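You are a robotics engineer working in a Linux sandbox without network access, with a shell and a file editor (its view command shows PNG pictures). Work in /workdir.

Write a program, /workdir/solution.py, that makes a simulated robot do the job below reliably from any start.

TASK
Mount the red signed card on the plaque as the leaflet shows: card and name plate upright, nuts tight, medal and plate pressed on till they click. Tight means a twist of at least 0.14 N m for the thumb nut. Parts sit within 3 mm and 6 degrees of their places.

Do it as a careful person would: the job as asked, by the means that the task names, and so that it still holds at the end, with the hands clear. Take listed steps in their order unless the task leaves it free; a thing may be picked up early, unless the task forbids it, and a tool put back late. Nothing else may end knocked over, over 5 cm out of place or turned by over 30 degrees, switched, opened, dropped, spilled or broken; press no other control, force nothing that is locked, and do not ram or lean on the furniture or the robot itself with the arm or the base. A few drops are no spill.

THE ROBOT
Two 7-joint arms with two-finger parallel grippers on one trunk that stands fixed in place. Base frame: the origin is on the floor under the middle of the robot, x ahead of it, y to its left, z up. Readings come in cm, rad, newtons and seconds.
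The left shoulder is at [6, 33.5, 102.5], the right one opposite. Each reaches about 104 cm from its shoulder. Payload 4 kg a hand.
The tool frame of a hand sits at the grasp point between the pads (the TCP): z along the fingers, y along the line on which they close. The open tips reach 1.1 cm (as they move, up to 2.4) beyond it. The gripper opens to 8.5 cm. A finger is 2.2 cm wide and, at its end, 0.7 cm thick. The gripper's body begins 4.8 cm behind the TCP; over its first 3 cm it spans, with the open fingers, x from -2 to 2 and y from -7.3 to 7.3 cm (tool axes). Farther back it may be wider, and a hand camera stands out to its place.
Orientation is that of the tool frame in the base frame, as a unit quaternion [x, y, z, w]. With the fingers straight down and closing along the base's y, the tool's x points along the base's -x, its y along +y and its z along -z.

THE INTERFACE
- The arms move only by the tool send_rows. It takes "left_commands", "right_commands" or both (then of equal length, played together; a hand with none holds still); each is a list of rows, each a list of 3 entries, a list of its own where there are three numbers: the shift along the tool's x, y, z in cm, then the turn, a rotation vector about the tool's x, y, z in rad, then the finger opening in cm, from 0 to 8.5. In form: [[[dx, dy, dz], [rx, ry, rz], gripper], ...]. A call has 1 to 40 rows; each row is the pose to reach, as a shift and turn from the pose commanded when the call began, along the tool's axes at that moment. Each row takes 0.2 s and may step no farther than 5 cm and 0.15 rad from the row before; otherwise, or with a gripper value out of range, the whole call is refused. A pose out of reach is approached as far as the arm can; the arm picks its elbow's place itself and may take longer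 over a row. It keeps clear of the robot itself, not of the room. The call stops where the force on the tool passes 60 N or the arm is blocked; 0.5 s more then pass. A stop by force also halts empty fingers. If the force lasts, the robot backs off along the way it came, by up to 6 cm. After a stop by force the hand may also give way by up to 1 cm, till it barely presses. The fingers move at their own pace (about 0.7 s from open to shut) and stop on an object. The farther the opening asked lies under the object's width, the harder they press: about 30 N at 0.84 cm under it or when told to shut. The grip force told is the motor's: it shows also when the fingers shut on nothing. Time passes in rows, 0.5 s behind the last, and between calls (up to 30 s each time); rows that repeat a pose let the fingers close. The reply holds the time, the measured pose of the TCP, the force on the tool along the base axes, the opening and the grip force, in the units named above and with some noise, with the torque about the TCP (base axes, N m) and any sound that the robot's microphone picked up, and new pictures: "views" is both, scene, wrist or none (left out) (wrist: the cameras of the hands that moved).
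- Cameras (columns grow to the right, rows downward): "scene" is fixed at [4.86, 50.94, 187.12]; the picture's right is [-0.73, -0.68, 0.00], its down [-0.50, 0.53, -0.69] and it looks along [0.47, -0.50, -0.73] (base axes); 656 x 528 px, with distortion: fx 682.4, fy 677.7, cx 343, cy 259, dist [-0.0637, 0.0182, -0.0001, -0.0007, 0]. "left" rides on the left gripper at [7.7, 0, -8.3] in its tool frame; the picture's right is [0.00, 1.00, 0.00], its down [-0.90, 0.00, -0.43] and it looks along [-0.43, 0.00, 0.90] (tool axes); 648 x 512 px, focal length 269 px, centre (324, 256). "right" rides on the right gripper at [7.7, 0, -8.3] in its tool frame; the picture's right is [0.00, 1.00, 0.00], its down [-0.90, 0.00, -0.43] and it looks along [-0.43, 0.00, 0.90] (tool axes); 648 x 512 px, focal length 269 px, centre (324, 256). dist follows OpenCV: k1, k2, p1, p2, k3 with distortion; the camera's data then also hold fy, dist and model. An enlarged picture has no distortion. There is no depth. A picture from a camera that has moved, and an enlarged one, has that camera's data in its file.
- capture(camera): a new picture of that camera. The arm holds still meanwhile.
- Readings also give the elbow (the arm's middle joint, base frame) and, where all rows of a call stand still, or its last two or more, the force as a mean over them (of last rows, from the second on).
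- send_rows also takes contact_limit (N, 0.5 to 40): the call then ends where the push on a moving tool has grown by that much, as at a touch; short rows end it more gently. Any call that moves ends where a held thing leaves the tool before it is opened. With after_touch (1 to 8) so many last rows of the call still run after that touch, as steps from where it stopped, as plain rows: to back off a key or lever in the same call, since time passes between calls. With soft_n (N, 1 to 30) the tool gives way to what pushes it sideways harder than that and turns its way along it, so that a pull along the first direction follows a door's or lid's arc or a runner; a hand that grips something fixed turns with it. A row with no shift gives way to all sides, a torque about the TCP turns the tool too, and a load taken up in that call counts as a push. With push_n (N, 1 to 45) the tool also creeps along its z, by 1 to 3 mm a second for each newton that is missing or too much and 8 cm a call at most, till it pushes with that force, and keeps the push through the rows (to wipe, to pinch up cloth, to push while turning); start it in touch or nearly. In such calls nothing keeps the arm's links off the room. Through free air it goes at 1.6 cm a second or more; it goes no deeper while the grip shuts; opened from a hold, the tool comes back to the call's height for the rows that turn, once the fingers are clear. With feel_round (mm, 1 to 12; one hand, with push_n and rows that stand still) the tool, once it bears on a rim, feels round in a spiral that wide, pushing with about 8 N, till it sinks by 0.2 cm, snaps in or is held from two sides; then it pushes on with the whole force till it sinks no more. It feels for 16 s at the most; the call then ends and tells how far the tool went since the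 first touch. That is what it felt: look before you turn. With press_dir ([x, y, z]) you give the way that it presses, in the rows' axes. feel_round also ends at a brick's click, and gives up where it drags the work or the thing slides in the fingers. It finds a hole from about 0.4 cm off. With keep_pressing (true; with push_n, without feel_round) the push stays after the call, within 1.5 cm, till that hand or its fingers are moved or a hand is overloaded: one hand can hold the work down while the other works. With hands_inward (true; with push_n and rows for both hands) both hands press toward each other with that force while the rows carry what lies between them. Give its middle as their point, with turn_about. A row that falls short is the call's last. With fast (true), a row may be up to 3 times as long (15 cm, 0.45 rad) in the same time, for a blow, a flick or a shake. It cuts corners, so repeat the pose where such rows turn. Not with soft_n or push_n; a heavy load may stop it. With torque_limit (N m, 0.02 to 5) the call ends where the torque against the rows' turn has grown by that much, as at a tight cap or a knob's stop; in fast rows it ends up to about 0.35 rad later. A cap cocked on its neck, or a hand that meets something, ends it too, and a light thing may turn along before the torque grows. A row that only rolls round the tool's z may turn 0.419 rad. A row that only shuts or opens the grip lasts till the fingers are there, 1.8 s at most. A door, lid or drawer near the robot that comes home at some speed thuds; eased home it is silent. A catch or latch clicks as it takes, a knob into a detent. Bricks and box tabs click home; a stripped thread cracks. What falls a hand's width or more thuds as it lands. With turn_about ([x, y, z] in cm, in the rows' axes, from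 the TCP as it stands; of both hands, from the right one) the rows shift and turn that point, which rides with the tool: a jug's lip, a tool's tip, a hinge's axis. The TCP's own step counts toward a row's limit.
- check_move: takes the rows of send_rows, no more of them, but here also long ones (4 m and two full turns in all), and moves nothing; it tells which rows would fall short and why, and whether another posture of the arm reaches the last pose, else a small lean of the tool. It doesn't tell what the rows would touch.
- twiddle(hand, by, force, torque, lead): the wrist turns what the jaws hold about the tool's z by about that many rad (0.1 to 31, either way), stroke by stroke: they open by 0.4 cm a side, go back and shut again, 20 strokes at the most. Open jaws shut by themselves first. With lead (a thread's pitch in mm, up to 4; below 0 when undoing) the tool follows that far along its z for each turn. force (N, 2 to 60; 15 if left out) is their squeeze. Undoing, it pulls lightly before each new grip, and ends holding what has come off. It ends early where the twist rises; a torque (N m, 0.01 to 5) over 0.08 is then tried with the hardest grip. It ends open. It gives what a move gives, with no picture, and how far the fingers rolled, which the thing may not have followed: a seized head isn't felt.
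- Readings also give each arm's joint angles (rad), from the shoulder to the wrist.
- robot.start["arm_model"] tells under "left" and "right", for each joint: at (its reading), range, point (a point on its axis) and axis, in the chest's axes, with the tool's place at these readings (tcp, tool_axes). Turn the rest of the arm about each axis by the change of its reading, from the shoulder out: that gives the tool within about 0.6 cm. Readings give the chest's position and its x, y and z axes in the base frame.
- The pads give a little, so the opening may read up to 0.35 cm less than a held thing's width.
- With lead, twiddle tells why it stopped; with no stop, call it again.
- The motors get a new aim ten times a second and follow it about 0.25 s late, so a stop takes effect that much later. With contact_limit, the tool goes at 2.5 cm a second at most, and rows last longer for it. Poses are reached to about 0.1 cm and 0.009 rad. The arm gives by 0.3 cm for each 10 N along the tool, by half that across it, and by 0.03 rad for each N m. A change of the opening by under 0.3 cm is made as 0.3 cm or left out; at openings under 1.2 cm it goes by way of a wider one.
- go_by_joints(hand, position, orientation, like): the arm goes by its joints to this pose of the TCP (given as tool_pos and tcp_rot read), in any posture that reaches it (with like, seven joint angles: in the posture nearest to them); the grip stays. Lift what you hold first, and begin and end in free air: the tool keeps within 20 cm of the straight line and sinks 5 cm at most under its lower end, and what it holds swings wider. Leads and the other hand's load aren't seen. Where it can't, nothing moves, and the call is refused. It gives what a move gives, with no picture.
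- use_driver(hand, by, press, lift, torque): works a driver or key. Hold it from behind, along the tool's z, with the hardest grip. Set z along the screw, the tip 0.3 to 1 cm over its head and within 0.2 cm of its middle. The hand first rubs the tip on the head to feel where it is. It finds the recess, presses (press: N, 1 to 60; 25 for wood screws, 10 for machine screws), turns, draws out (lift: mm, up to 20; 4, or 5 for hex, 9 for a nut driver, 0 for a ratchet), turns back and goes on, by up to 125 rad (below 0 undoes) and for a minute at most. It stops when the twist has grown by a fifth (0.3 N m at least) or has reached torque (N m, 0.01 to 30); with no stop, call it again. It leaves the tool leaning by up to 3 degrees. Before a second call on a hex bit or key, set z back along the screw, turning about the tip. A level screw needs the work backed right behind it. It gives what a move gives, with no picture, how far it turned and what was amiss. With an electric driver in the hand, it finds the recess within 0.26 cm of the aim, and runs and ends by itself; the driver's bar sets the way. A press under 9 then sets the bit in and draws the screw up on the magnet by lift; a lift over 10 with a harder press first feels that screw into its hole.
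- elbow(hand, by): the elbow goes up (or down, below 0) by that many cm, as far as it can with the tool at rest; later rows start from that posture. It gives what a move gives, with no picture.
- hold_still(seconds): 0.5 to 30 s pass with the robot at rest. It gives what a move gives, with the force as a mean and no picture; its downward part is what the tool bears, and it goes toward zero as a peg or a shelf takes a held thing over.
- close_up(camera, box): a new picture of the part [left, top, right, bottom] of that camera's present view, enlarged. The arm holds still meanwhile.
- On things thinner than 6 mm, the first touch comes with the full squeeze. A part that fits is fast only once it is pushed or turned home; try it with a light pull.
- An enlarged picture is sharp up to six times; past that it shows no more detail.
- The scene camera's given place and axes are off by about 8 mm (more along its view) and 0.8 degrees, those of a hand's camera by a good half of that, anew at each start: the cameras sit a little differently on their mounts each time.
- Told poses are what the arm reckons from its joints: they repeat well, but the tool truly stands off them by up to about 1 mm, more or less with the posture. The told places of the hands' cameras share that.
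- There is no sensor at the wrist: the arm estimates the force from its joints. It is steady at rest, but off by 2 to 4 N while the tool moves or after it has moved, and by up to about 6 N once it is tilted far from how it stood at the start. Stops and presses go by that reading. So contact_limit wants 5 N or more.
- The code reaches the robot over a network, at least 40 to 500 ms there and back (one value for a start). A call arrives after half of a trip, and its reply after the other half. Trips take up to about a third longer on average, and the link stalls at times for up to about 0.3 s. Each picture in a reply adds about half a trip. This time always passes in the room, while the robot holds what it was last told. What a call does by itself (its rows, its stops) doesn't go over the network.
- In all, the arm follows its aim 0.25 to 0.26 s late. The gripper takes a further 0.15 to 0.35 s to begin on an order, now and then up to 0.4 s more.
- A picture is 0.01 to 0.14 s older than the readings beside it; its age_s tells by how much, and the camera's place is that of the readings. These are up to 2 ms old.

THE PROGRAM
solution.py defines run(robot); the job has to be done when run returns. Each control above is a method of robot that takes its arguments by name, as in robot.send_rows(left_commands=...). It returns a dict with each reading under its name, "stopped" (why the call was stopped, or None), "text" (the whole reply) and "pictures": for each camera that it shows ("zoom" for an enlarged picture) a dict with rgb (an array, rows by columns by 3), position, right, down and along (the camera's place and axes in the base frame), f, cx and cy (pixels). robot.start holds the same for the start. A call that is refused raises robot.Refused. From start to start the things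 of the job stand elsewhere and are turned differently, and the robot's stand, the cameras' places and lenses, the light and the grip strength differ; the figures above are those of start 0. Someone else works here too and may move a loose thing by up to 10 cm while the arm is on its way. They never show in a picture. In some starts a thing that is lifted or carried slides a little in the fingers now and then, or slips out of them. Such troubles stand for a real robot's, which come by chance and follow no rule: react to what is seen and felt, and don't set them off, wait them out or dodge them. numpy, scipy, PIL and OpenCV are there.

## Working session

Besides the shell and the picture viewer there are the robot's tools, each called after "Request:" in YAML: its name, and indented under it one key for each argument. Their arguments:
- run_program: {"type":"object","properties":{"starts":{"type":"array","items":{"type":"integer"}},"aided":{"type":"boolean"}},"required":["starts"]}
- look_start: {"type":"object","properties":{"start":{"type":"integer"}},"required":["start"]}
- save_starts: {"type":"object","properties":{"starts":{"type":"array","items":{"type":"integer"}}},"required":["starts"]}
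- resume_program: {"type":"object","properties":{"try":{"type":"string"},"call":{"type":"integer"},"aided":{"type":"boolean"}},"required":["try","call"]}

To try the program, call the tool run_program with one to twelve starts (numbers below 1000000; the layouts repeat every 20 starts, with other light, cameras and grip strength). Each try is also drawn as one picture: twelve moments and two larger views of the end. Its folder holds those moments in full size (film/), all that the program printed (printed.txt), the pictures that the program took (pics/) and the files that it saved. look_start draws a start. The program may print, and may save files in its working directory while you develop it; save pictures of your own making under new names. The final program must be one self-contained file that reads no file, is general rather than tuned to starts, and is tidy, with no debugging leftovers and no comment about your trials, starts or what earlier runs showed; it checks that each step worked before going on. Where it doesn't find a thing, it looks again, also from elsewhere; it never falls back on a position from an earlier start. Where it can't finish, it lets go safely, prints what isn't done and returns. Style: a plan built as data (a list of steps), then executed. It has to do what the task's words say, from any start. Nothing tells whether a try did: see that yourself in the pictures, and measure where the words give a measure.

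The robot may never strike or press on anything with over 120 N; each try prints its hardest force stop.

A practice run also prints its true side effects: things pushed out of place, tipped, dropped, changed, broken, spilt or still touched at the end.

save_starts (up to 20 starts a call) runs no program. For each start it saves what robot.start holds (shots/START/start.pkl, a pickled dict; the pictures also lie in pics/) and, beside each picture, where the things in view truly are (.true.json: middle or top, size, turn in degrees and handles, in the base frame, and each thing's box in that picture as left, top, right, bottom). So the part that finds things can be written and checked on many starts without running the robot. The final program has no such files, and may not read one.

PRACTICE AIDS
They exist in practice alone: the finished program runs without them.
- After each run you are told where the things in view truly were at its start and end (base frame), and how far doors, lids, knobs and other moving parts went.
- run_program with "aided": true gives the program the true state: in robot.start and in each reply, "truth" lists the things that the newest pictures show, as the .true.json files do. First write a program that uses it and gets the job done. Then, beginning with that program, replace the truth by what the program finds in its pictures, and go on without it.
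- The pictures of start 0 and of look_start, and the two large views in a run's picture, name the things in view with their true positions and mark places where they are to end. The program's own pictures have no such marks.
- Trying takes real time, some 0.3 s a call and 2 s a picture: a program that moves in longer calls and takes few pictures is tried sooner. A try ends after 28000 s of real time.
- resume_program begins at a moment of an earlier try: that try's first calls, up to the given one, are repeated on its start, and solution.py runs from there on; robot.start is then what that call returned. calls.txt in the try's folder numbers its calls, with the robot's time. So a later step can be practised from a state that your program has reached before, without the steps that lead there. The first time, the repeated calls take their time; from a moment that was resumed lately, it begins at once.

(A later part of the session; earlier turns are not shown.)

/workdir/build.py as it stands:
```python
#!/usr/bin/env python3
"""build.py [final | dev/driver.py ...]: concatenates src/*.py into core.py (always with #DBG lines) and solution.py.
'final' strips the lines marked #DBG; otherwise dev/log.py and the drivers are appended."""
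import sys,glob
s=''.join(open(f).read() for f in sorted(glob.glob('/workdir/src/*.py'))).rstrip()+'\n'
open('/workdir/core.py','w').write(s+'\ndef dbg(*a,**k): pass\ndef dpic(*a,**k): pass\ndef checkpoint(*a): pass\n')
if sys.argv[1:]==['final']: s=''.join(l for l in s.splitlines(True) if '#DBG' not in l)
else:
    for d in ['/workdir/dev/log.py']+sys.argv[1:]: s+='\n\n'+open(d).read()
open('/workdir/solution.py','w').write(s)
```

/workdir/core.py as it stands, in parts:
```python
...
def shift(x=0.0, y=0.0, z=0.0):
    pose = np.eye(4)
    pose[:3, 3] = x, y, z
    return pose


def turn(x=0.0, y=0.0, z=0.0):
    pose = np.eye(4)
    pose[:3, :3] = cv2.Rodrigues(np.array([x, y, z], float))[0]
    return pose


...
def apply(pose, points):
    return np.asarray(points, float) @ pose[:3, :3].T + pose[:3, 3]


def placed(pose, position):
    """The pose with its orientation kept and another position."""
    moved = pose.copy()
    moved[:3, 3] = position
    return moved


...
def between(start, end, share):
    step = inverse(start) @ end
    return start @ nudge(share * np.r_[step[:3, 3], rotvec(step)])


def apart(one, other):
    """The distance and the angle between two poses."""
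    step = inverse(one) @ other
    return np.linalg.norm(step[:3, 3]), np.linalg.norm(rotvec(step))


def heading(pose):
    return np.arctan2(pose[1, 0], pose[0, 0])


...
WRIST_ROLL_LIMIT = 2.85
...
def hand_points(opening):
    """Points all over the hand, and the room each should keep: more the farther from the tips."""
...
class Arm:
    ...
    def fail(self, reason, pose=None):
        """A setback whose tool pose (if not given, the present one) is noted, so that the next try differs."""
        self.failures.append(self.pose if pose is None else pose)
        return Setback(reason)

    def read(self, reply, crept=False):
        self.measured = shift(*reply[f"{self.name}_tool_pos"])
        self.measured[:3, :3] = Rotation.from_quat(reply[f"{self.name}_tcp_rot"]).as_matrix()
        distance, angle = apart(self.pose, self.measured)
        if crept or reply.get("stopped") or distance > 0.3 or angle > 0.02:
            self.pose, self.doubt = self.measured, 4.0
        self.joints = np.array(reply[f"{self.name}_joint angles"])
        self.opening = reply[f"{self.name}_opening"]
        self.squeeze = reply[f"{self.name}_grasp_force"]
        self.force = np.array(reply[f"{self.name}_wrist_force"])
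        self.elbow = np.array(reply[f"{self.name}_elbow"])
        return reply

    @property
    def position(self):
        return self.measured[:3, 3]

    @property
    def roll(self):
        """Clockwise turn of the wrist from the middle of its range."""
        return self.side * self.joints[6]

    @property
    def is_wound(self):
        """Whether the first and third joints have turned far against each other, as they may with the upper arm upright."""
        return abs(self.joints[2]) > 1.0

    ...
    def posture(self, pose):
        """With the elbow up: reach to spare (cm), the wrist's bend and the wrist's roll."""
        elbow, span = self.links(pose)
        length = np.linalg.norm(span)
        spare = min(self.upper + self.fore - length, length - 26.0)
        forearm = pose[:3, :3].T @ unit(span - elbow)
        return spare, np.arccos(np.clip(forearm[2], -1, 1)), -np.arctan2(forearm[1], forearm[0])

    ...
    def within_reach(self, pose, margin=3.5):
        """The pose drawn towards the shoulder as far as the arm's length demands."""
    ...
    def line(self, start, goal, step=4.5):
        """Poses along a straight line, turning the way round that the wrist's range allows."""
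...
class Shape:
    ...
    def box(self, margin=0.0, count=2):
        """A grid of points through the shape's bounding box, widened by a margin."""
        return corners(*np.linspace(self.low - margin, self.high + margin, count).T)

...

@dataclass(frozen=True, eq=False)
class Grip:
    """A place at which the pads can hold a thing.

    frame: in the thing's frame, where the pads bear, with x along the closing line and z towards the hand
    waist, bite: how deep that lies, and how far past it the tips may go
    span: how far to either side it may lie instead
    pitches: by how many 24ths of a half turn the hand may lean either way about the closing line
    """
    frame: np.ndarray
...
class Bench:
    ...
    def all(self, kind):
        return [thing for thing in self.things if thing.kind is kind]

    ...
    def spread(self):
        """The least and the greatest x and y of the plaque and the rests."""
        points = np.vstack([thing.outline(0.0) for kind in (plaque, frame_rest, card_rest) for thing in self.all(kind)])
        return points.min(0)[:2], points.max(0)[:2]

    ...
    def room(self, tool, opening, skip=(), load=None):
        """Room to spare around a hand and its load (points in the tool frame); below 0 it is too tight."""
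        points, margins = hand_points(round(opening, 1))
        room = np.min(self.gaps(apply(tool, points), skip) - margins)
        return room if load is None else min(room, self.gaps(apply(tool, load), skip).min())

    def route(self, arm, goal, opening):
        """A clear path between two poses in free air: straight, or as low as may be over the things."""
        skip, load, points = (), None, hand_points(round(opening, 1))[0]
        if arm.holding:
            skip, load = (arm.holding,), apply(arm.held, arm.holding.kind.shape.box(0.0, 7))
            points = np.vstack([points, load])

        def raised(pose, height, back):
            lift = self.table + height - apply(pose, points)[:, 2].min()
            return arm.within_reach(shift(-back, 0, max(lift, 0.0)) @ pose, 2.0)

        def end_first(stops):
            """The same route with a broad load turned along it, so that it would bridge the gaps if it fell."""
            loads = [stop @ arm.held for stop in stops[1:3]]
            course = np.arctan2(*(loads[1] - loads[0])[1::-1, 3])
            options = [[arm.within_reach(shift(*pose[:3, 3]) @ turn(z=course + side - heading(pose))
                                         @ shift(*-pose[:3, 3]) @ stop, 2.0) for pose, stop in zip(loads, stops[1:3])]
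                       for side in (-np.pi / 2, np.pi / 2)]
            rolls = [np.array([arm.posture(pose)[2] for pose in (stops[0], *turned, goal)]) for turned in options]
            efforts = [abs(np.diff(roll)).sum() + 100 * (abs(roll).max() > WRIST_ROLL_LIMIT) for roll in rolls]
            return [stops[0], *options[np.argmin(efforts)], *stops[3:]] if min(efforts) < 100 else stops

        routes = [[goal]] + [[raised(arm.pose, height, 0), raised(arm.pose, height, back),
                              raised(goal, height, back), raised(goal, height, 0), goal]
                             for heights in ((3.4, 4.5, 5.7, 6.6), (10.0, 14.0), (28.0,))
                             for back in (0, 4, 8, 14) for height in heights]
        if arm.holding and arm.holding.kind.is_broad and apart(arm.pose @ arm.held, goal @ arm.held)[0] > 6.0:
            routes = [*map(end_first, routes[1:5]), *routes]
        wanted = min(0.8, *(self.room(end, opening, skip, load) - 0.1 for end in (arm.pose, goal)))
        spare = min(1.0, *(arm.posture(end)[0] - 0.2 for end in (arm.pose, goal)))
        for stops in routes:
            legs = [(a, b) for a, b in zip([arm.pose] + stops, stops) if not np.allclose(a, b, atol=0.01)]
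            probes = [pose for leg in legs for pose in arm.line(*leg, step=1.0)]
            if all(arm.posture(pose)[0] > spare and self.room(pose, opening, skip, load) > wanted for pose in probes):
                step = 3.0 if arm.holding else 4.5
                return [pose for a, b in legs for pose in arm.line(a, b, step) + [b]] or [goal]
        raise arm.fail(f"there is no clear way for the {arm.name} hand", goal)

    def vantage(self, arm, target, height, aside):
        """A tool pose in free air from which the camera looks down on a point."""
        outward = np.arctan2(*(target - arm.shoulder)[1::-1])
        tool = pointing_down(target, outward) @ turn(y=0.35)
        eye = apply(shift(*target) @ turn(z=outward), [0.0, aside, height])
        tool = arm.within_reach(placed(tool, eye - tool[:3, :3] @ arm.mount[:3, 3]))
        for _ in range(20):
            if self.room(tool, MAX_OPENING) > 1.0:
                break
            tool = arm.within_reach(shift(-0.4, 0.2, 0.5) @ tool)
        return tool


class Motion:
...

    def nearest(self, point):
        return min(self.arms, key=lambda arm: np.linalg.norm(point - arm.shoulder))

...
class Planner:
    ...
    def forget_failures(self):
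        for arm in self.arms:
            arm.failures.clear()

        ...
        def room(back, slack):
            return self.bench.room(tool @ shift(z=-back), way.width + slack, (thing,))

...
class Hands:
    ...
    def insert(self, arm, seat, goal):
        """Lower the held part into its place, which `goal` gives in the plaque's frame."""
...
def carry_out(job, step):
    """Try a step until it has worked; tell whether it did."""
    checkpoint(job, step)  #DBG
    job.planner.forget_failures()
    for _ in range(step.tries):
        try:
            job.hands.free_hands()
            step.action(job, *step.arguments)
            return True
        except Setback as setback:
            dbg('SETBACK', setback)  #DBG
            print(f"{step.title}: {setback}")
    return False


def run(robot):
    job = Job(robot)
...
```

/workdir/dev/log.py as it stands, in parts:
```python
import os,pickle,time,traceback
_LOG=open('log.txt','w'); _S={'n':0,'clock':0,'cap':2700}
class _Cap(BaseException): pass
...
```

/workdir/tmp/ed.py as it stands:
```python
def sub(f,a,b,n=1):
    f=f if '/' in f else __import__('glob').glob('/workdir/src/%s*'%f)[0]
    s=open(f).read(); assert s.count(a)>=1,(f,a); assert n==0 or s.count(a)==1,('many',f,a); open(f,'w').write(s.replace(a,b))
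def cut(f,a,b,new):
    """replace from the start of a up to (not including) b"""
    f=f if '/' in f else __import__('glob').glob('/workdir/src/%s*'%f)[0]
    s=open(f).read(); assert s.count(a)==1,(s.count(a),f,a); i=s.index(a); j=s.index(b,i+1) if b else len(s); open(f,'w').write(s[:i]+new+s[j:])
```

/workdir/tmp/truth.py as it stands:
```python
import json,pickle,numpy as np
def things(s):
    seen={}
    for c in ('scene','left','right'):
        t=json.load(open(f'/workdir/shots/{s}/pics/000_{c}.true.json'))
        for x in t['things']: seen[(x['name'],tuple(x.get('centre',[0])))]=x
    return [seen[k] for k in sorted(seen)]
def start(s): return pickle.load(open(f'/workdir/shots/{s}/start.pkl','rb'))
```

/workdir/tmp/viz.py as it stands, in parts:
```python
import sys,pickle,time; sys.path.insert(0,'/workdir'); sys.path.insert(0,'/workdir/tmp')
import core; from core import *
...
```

View /tmp/a.png

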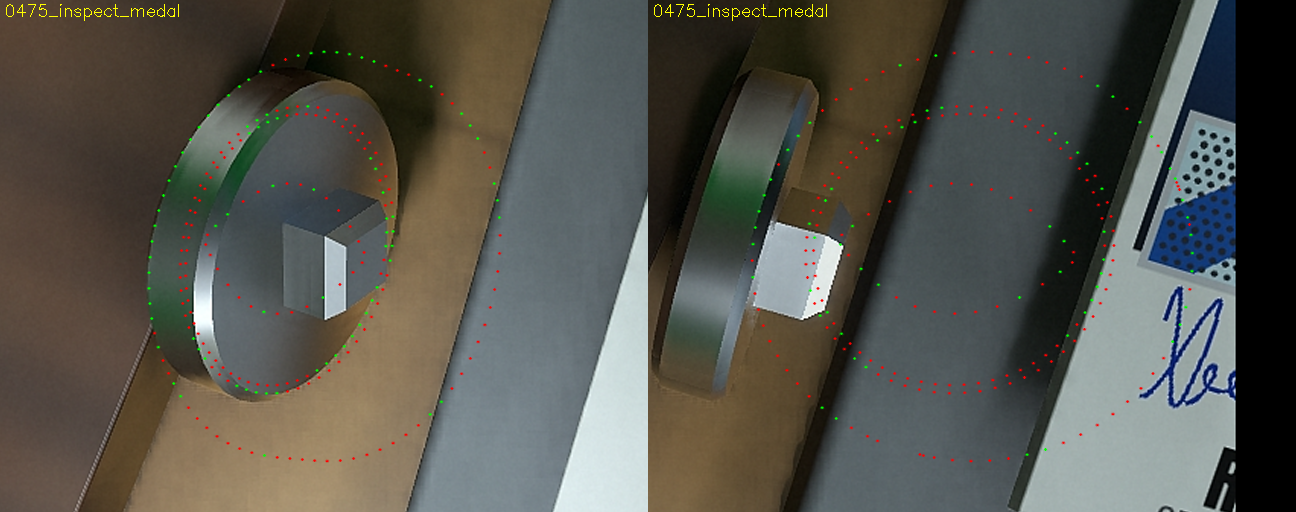

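```bash
cd /workdir && cat > /tmp/e1.py <<'EOF'
import sys; sys.path.insert(0,'/workdir/tmp')
from ed import *
sub('20','''        self.elbow = np.array(reply[f"{self.name}_elbow"])
''','''        self.elbow = np.array(reply[f"{self.name}_elbow"])
        self.clock = reply["clock"]
''')
sub('60','''    def nearest(self, point):
''','''    @property
    def clock(self):
        return max(arm.clock for arm in self.arms)

    def nearest(self, point):
''')
cut('60','    def route(self, arm, goal, opening):','    def vantage(','''    def route(self, arm, goal, opening):
        """A clear path between two poses in free air: straight, or as low as may be over the things."""
        skip, load, points = (), None, hand_points(round(opening, 1))[0]
        if arm.holding:
            skip, load = (arm.holding,), apply(arm.held, arm.holding.kind.shape.box(0.0, 7))
            points = np.vstack([points, load])

        def raised(pose, height, back):
            lift = self.table + height - apply(pose, points)[:, 2].min()
            return arm.within_reach(shift(-back, 0, max(lift, 0.0)) @ pose, 2.0)

        def end_first(stops):
            """The same route with a broad load turned along it, so that it would bridge the gaps if it fell."""
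            loads = [stop @ arm.held for stop in stops[1:3]]
            course = np.arctan2(*(loads[1] - loads[0])[1::-1, 3])
            options = [[arm.within_reach(shift(*pose[:3, 3]) @ turn(z=course + side - heading(pose))
                                         @ shift(*-pose[:3, 3]) @ stop, 2.0) for pose, stop in zip(loads, stops[1:3])]
                       for side in (-np.pi / 2, np.pi / 2)]
            rolls = [np.array([arm.posture(pose)[2] for pose in (stops[0], *turned, goal)]) for turned in options]
            efforts = [abs(np.diff(roll)).sum() + 100 * (abs(roll).max() > WRIST_ROLL_LIMIT) for roll in rolls]
            return [stops[0], *options[np.argmin(efforts)], *stops[3:]] if min(efforts) < 100 else stops

        def inland(stops):
            """The same route bent away from the table's front edge, over which a small load might roll."""
            bends = [between(stops[1], stops[2], share)[:3, 3] for share in (0.2, 0.8)]
            inward = [max(0.0, self.spread()[0][0] + 7.0 - bend[0]) for bend in bends]
            return [stops[0], *(arm.within_reach(shift(x) @ placed(stop, bend), 2.0)
                                for x, bend, stop in zip(inward, bends, stops[1:3])), *stops[3:]]

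        routes = [[goal]] + [[raised(arm.pose, height, 0), raised(arm.pose, height, back),
                              raised(goal, height, back), raised(goal, height, 0), goal]
                             for heights in ((3.4, 4.5, 5.7, 6.6), (10.0, 14.0), (28.0,))
                             for back in (0, 4, 8, 14) for height in heights]
        if arm.holding and apart(arm.pose @ arm.held, goal @ arm.held)[0] > 6.0:
            routes = [*map(end_first if arm.holding.kind.is_broad else inland, routes[1:5]), *routes]
        wanted = min(0.8, *(self.room(end, opening, skip, load) - 0.1 for end in (arm.pose, goal)))
        spare = min(1.0, *(arm.posture(end)[0] - 0.2 for end in (arm.pose, goal)))
        for stops in routes:
            legs = [(a, b) for a, b in zip([arm.pose] + stops, stops) if not np.allclose(a, b, atol=0.01)]
            probes = [pose for leg in legs for pose in arm.line(*leg, step=1.0)]
            if all(arm.posture(pose)[0] > spare and self.room(pose, opening, skip, load) > wanted for pose in probes):
                step = 3.0 if arm.holding else 4.5
                return [pose for a, b in legs for pose in arm.line(a, b, step) + [b]] or [goal]
        raise arm.fail(f"there is no clear way for the {arm.name} hand", goal)

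''')
EOF
python3 /tmp/e1.py; cat tmp/t_plan.py | head -60; python3 - <<'EOF'
import json,glob
f=sorted(glob.glob('/workdir/shots/*/pics/*scene*.true.json'))[:1]
print(f)
print(open(f[0]).read()[:1500])
EOF
```

```text
"""offline: planner on the true layouts"""
from viz import *
from truth import start
from types import SimpleNamespace as NS
for s in [int(a) for a in sys.argv[1:]] or range(20):
    T=truths(40+s); g=lambda n:sorted([t for t in T if t['name']==n],key=lambda t:t['centre'][1])
    st=start(s); job=Job(NS(start=st)); B=job.bench; B.table=93.
    def add(k,t,dz):
        p=shift(*t['centre'])@turn(z=np.radians(t['yaw']))@turn(x=np.radians(t['tilt']))@shift(z=dz); B.things.append(Thing(k,p))
    add(plaque,g('walnut plaque')[0],-.1)
    lf=g('card plaque leaflet'); c=lf[0]['centre'] if lf else [B.plaque.pose[0,3]+23,5]
    B.things.append(Thing(leaflet,shift(c[0]-9.65,c[1],93)@turn(z=-np.pi/2)@turn(x=1.1)))
    R=g('parts rest')
    if len(R)<2: print(s,'rests',len(R)); R=[dict(centre=[g('signed card')[0]['centre'][0]-4,g('signed card')[0]['centre'][1]+5.2,94],yaw=-90,tilt=0),dict(centre=[g('card bed')[0]['centre'][0]-2.4,g('card bed')[0]['centre'][1]+5.2,94],yaw=-90,tilt=0)]
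    add(card_rest,R[0],-.2); add(frame_rest,R[1],-.2)
    add(card,g('signed card')[0],.2); add(other_card,g('signed card')[1],.2)
    for n in('card bed','acrylic cover','thumb nut','football medal','name plate'):
        for t in g(n): add(KN[n][0],t,KN[n][1])
    B.keep_off_walls(job.motion.arms[1].shoulder); out=[]; t0=time.time()
    for step in PLAN[3:-1]:
        seat=step.arguments[0]; th=job.part_for(seat); o=th.kind.name.split()[-1]+':'
        for _ in range(4):
            try: w=job.planner.next_transfer(th,job.place_of(seat))
            except Setback:
                o+='FAIL'; P=job.planner; pk=P.picks(th,th.pose); print('fail',th.middle,len(pk),[(w.arm.name[0],round(np.degrees(lean(w.held)))) for c,w in pk][:30])
                for w,r in islice(P.lay_downs(th,pk,th.pose[2,2]<-.5),12): print('  ',w.arm.name,r[:3,3],r[:3,2],len(P.picks(th,r)),sorted({(v.arm.name[0],round(np.degrees(lean(v.held)))) for c,v in P.picks(th,r)})[:3])
                break
            a,b=(np.degrees(lean(p@inverse(w.held))) for p in(th.pose,w.goal))
            o+=w.arm.name[0].upper()+('(%.0f,%.0f)'%(a,b) if max(a,b)>1 else '')
            if w.final: break
            th.pose=w.goal if abs(w.goal[2,2])<.3 else placed(swing(w.goal[:3,2],UP)@w.goal,[*w.goal[:2,3],93.8-th.kind.shape.low[2]])
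            o+='>'
        th.seat=seat.pose; B.move_plaque(B.plaque.pose); out.append(o)
    print(s,*out,'%.0fs'%(time.time()-t0),flush=True)
['/workdir/shots/0/pics/000_scene.true.json']
{"time_s": 0.0, "things": [{"name": "walnut plaque", "centre": [56.6, -8.1, 95.3], "size": [18.0, 16.0, 4.7], "yaw": -89.0, "tilt": 0, "foot_top_z": [93.0, 97.7], "box": [283, 238, 419, 348]}, {"name": "card bed", "centre": [56.5, 9.8, 95.6], "size": [7.0, 13.2, 1.2], "yaw": -90.0, "tilt": 0, "foot_top_z": [95.0, 96.2], "box": [235, 310, 323, 384]}, {"name": "signed card", "centre": [56.0, -34.5, 95.1], "size": [6.4, 8.9, 0.3], "yaw": -89.0, "tilt": 0, "foot_top_z": [95.0, 95.3], "box": [416, 194, 472, 232]}, {"name": "acrylic cover", "centre": [56.5, 20.2, 95.3], "size": [7.0, 13.2, 0.6], "yaw": -90.0, "tilt": 0, "foot_top_z": [95.0, 95.6], "box": [187, 349, 276, 427]}, {"name": "thumb nut", "centre": [60.6, 26.6, 93.7], "size": [2.1, 2.1, 1.4], "yaw": 81.0, "tilt": 0, "foot_top_z": [93.0, 94.4], "box": [176, 395, 191, 410]}, {"name": "thumb nut", "centre": [43.5, 26.7, 93.7], "size": [2.1, 2.1, 1.4], "yaw": -90.0, "tilt": 0, "foot_top_z": [93.0, 94.4]}, {"name": "thumb nut", "centre": [43.6, 8.2, 93.8], "size": [2.1, 2.1, 1.4], "yaw": -44.0, "tilt": 15, "foot_top_z": [92.8, 94.9], "box": [337, 383, 351, 398]}, {"name": "thumb nut", "centre": [44.1, 0.7, 93.7], "size": [2.1, 2.1, 1.4], "yaw": -173.0, "tilt": 0, "foot_top_z": [93.0, 94.4], "box": [366, 353, 379, 367]}, {"name": "football medal", "centre": [43.4, -23.2, 94.6], "size": [3.6, 3.5, 1.5], "yaw": -150.0, "tilt": 9, "foot_top_z": [93.5, 95.7], "box": [453, 268, 474, 286]}, {"name": "name plate", "centre": [47.0, -45
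```

View /workdir/start0/pics/000_scene.png

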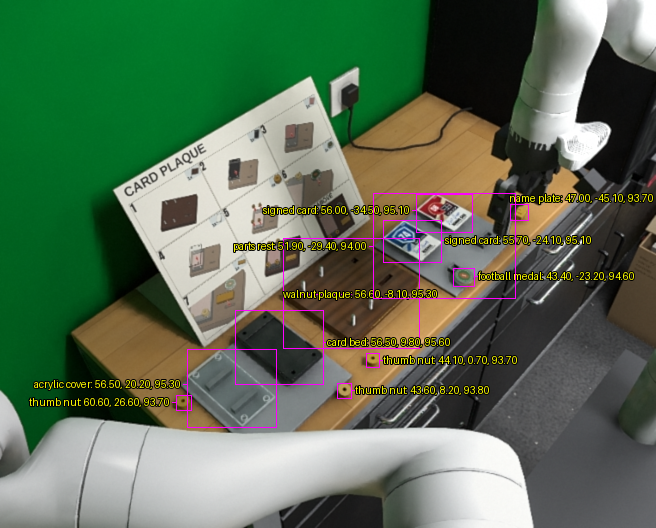

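```bash
cd /workdir && cat > /tmp/e2.py <<'EOF'
import sys; sys.path.insert(0,'/workdir/tmp')
from ed import *
sub('95','''@dataclass
class Step:
    title: str
    action: object
    arguments: tuple = ()
    tries: int = 12
''','''@dataclass
class Step:
    """One step of the plan; it is given up after so many tries or so many seconds."""
    title: str
    action: object
    arguments: tuple = ()
    tries: int = 12
    patience: float = 900.0
''')
sub('95','''    job.planner.forget_failures()
    for _ in range(step.tries):
''','''    job.planner.forget_failures()
    deadline = job.motion.clock + step.patience
    for _ in range(step.tries):
''')
sub('95','''            print(f"{step.title}: {setback}")
    return False
''','''            print(f"{step.title}: {setback}")
        if job.motion.clock > deadline:
            break
    return False
''')
EOF
python3 /tmp/e2.py; sed -i "s/'cap':2700/'cap':3400/" dev/log.py; ./build.py && python3 -c "import solution"
```

```text
(no output)
```

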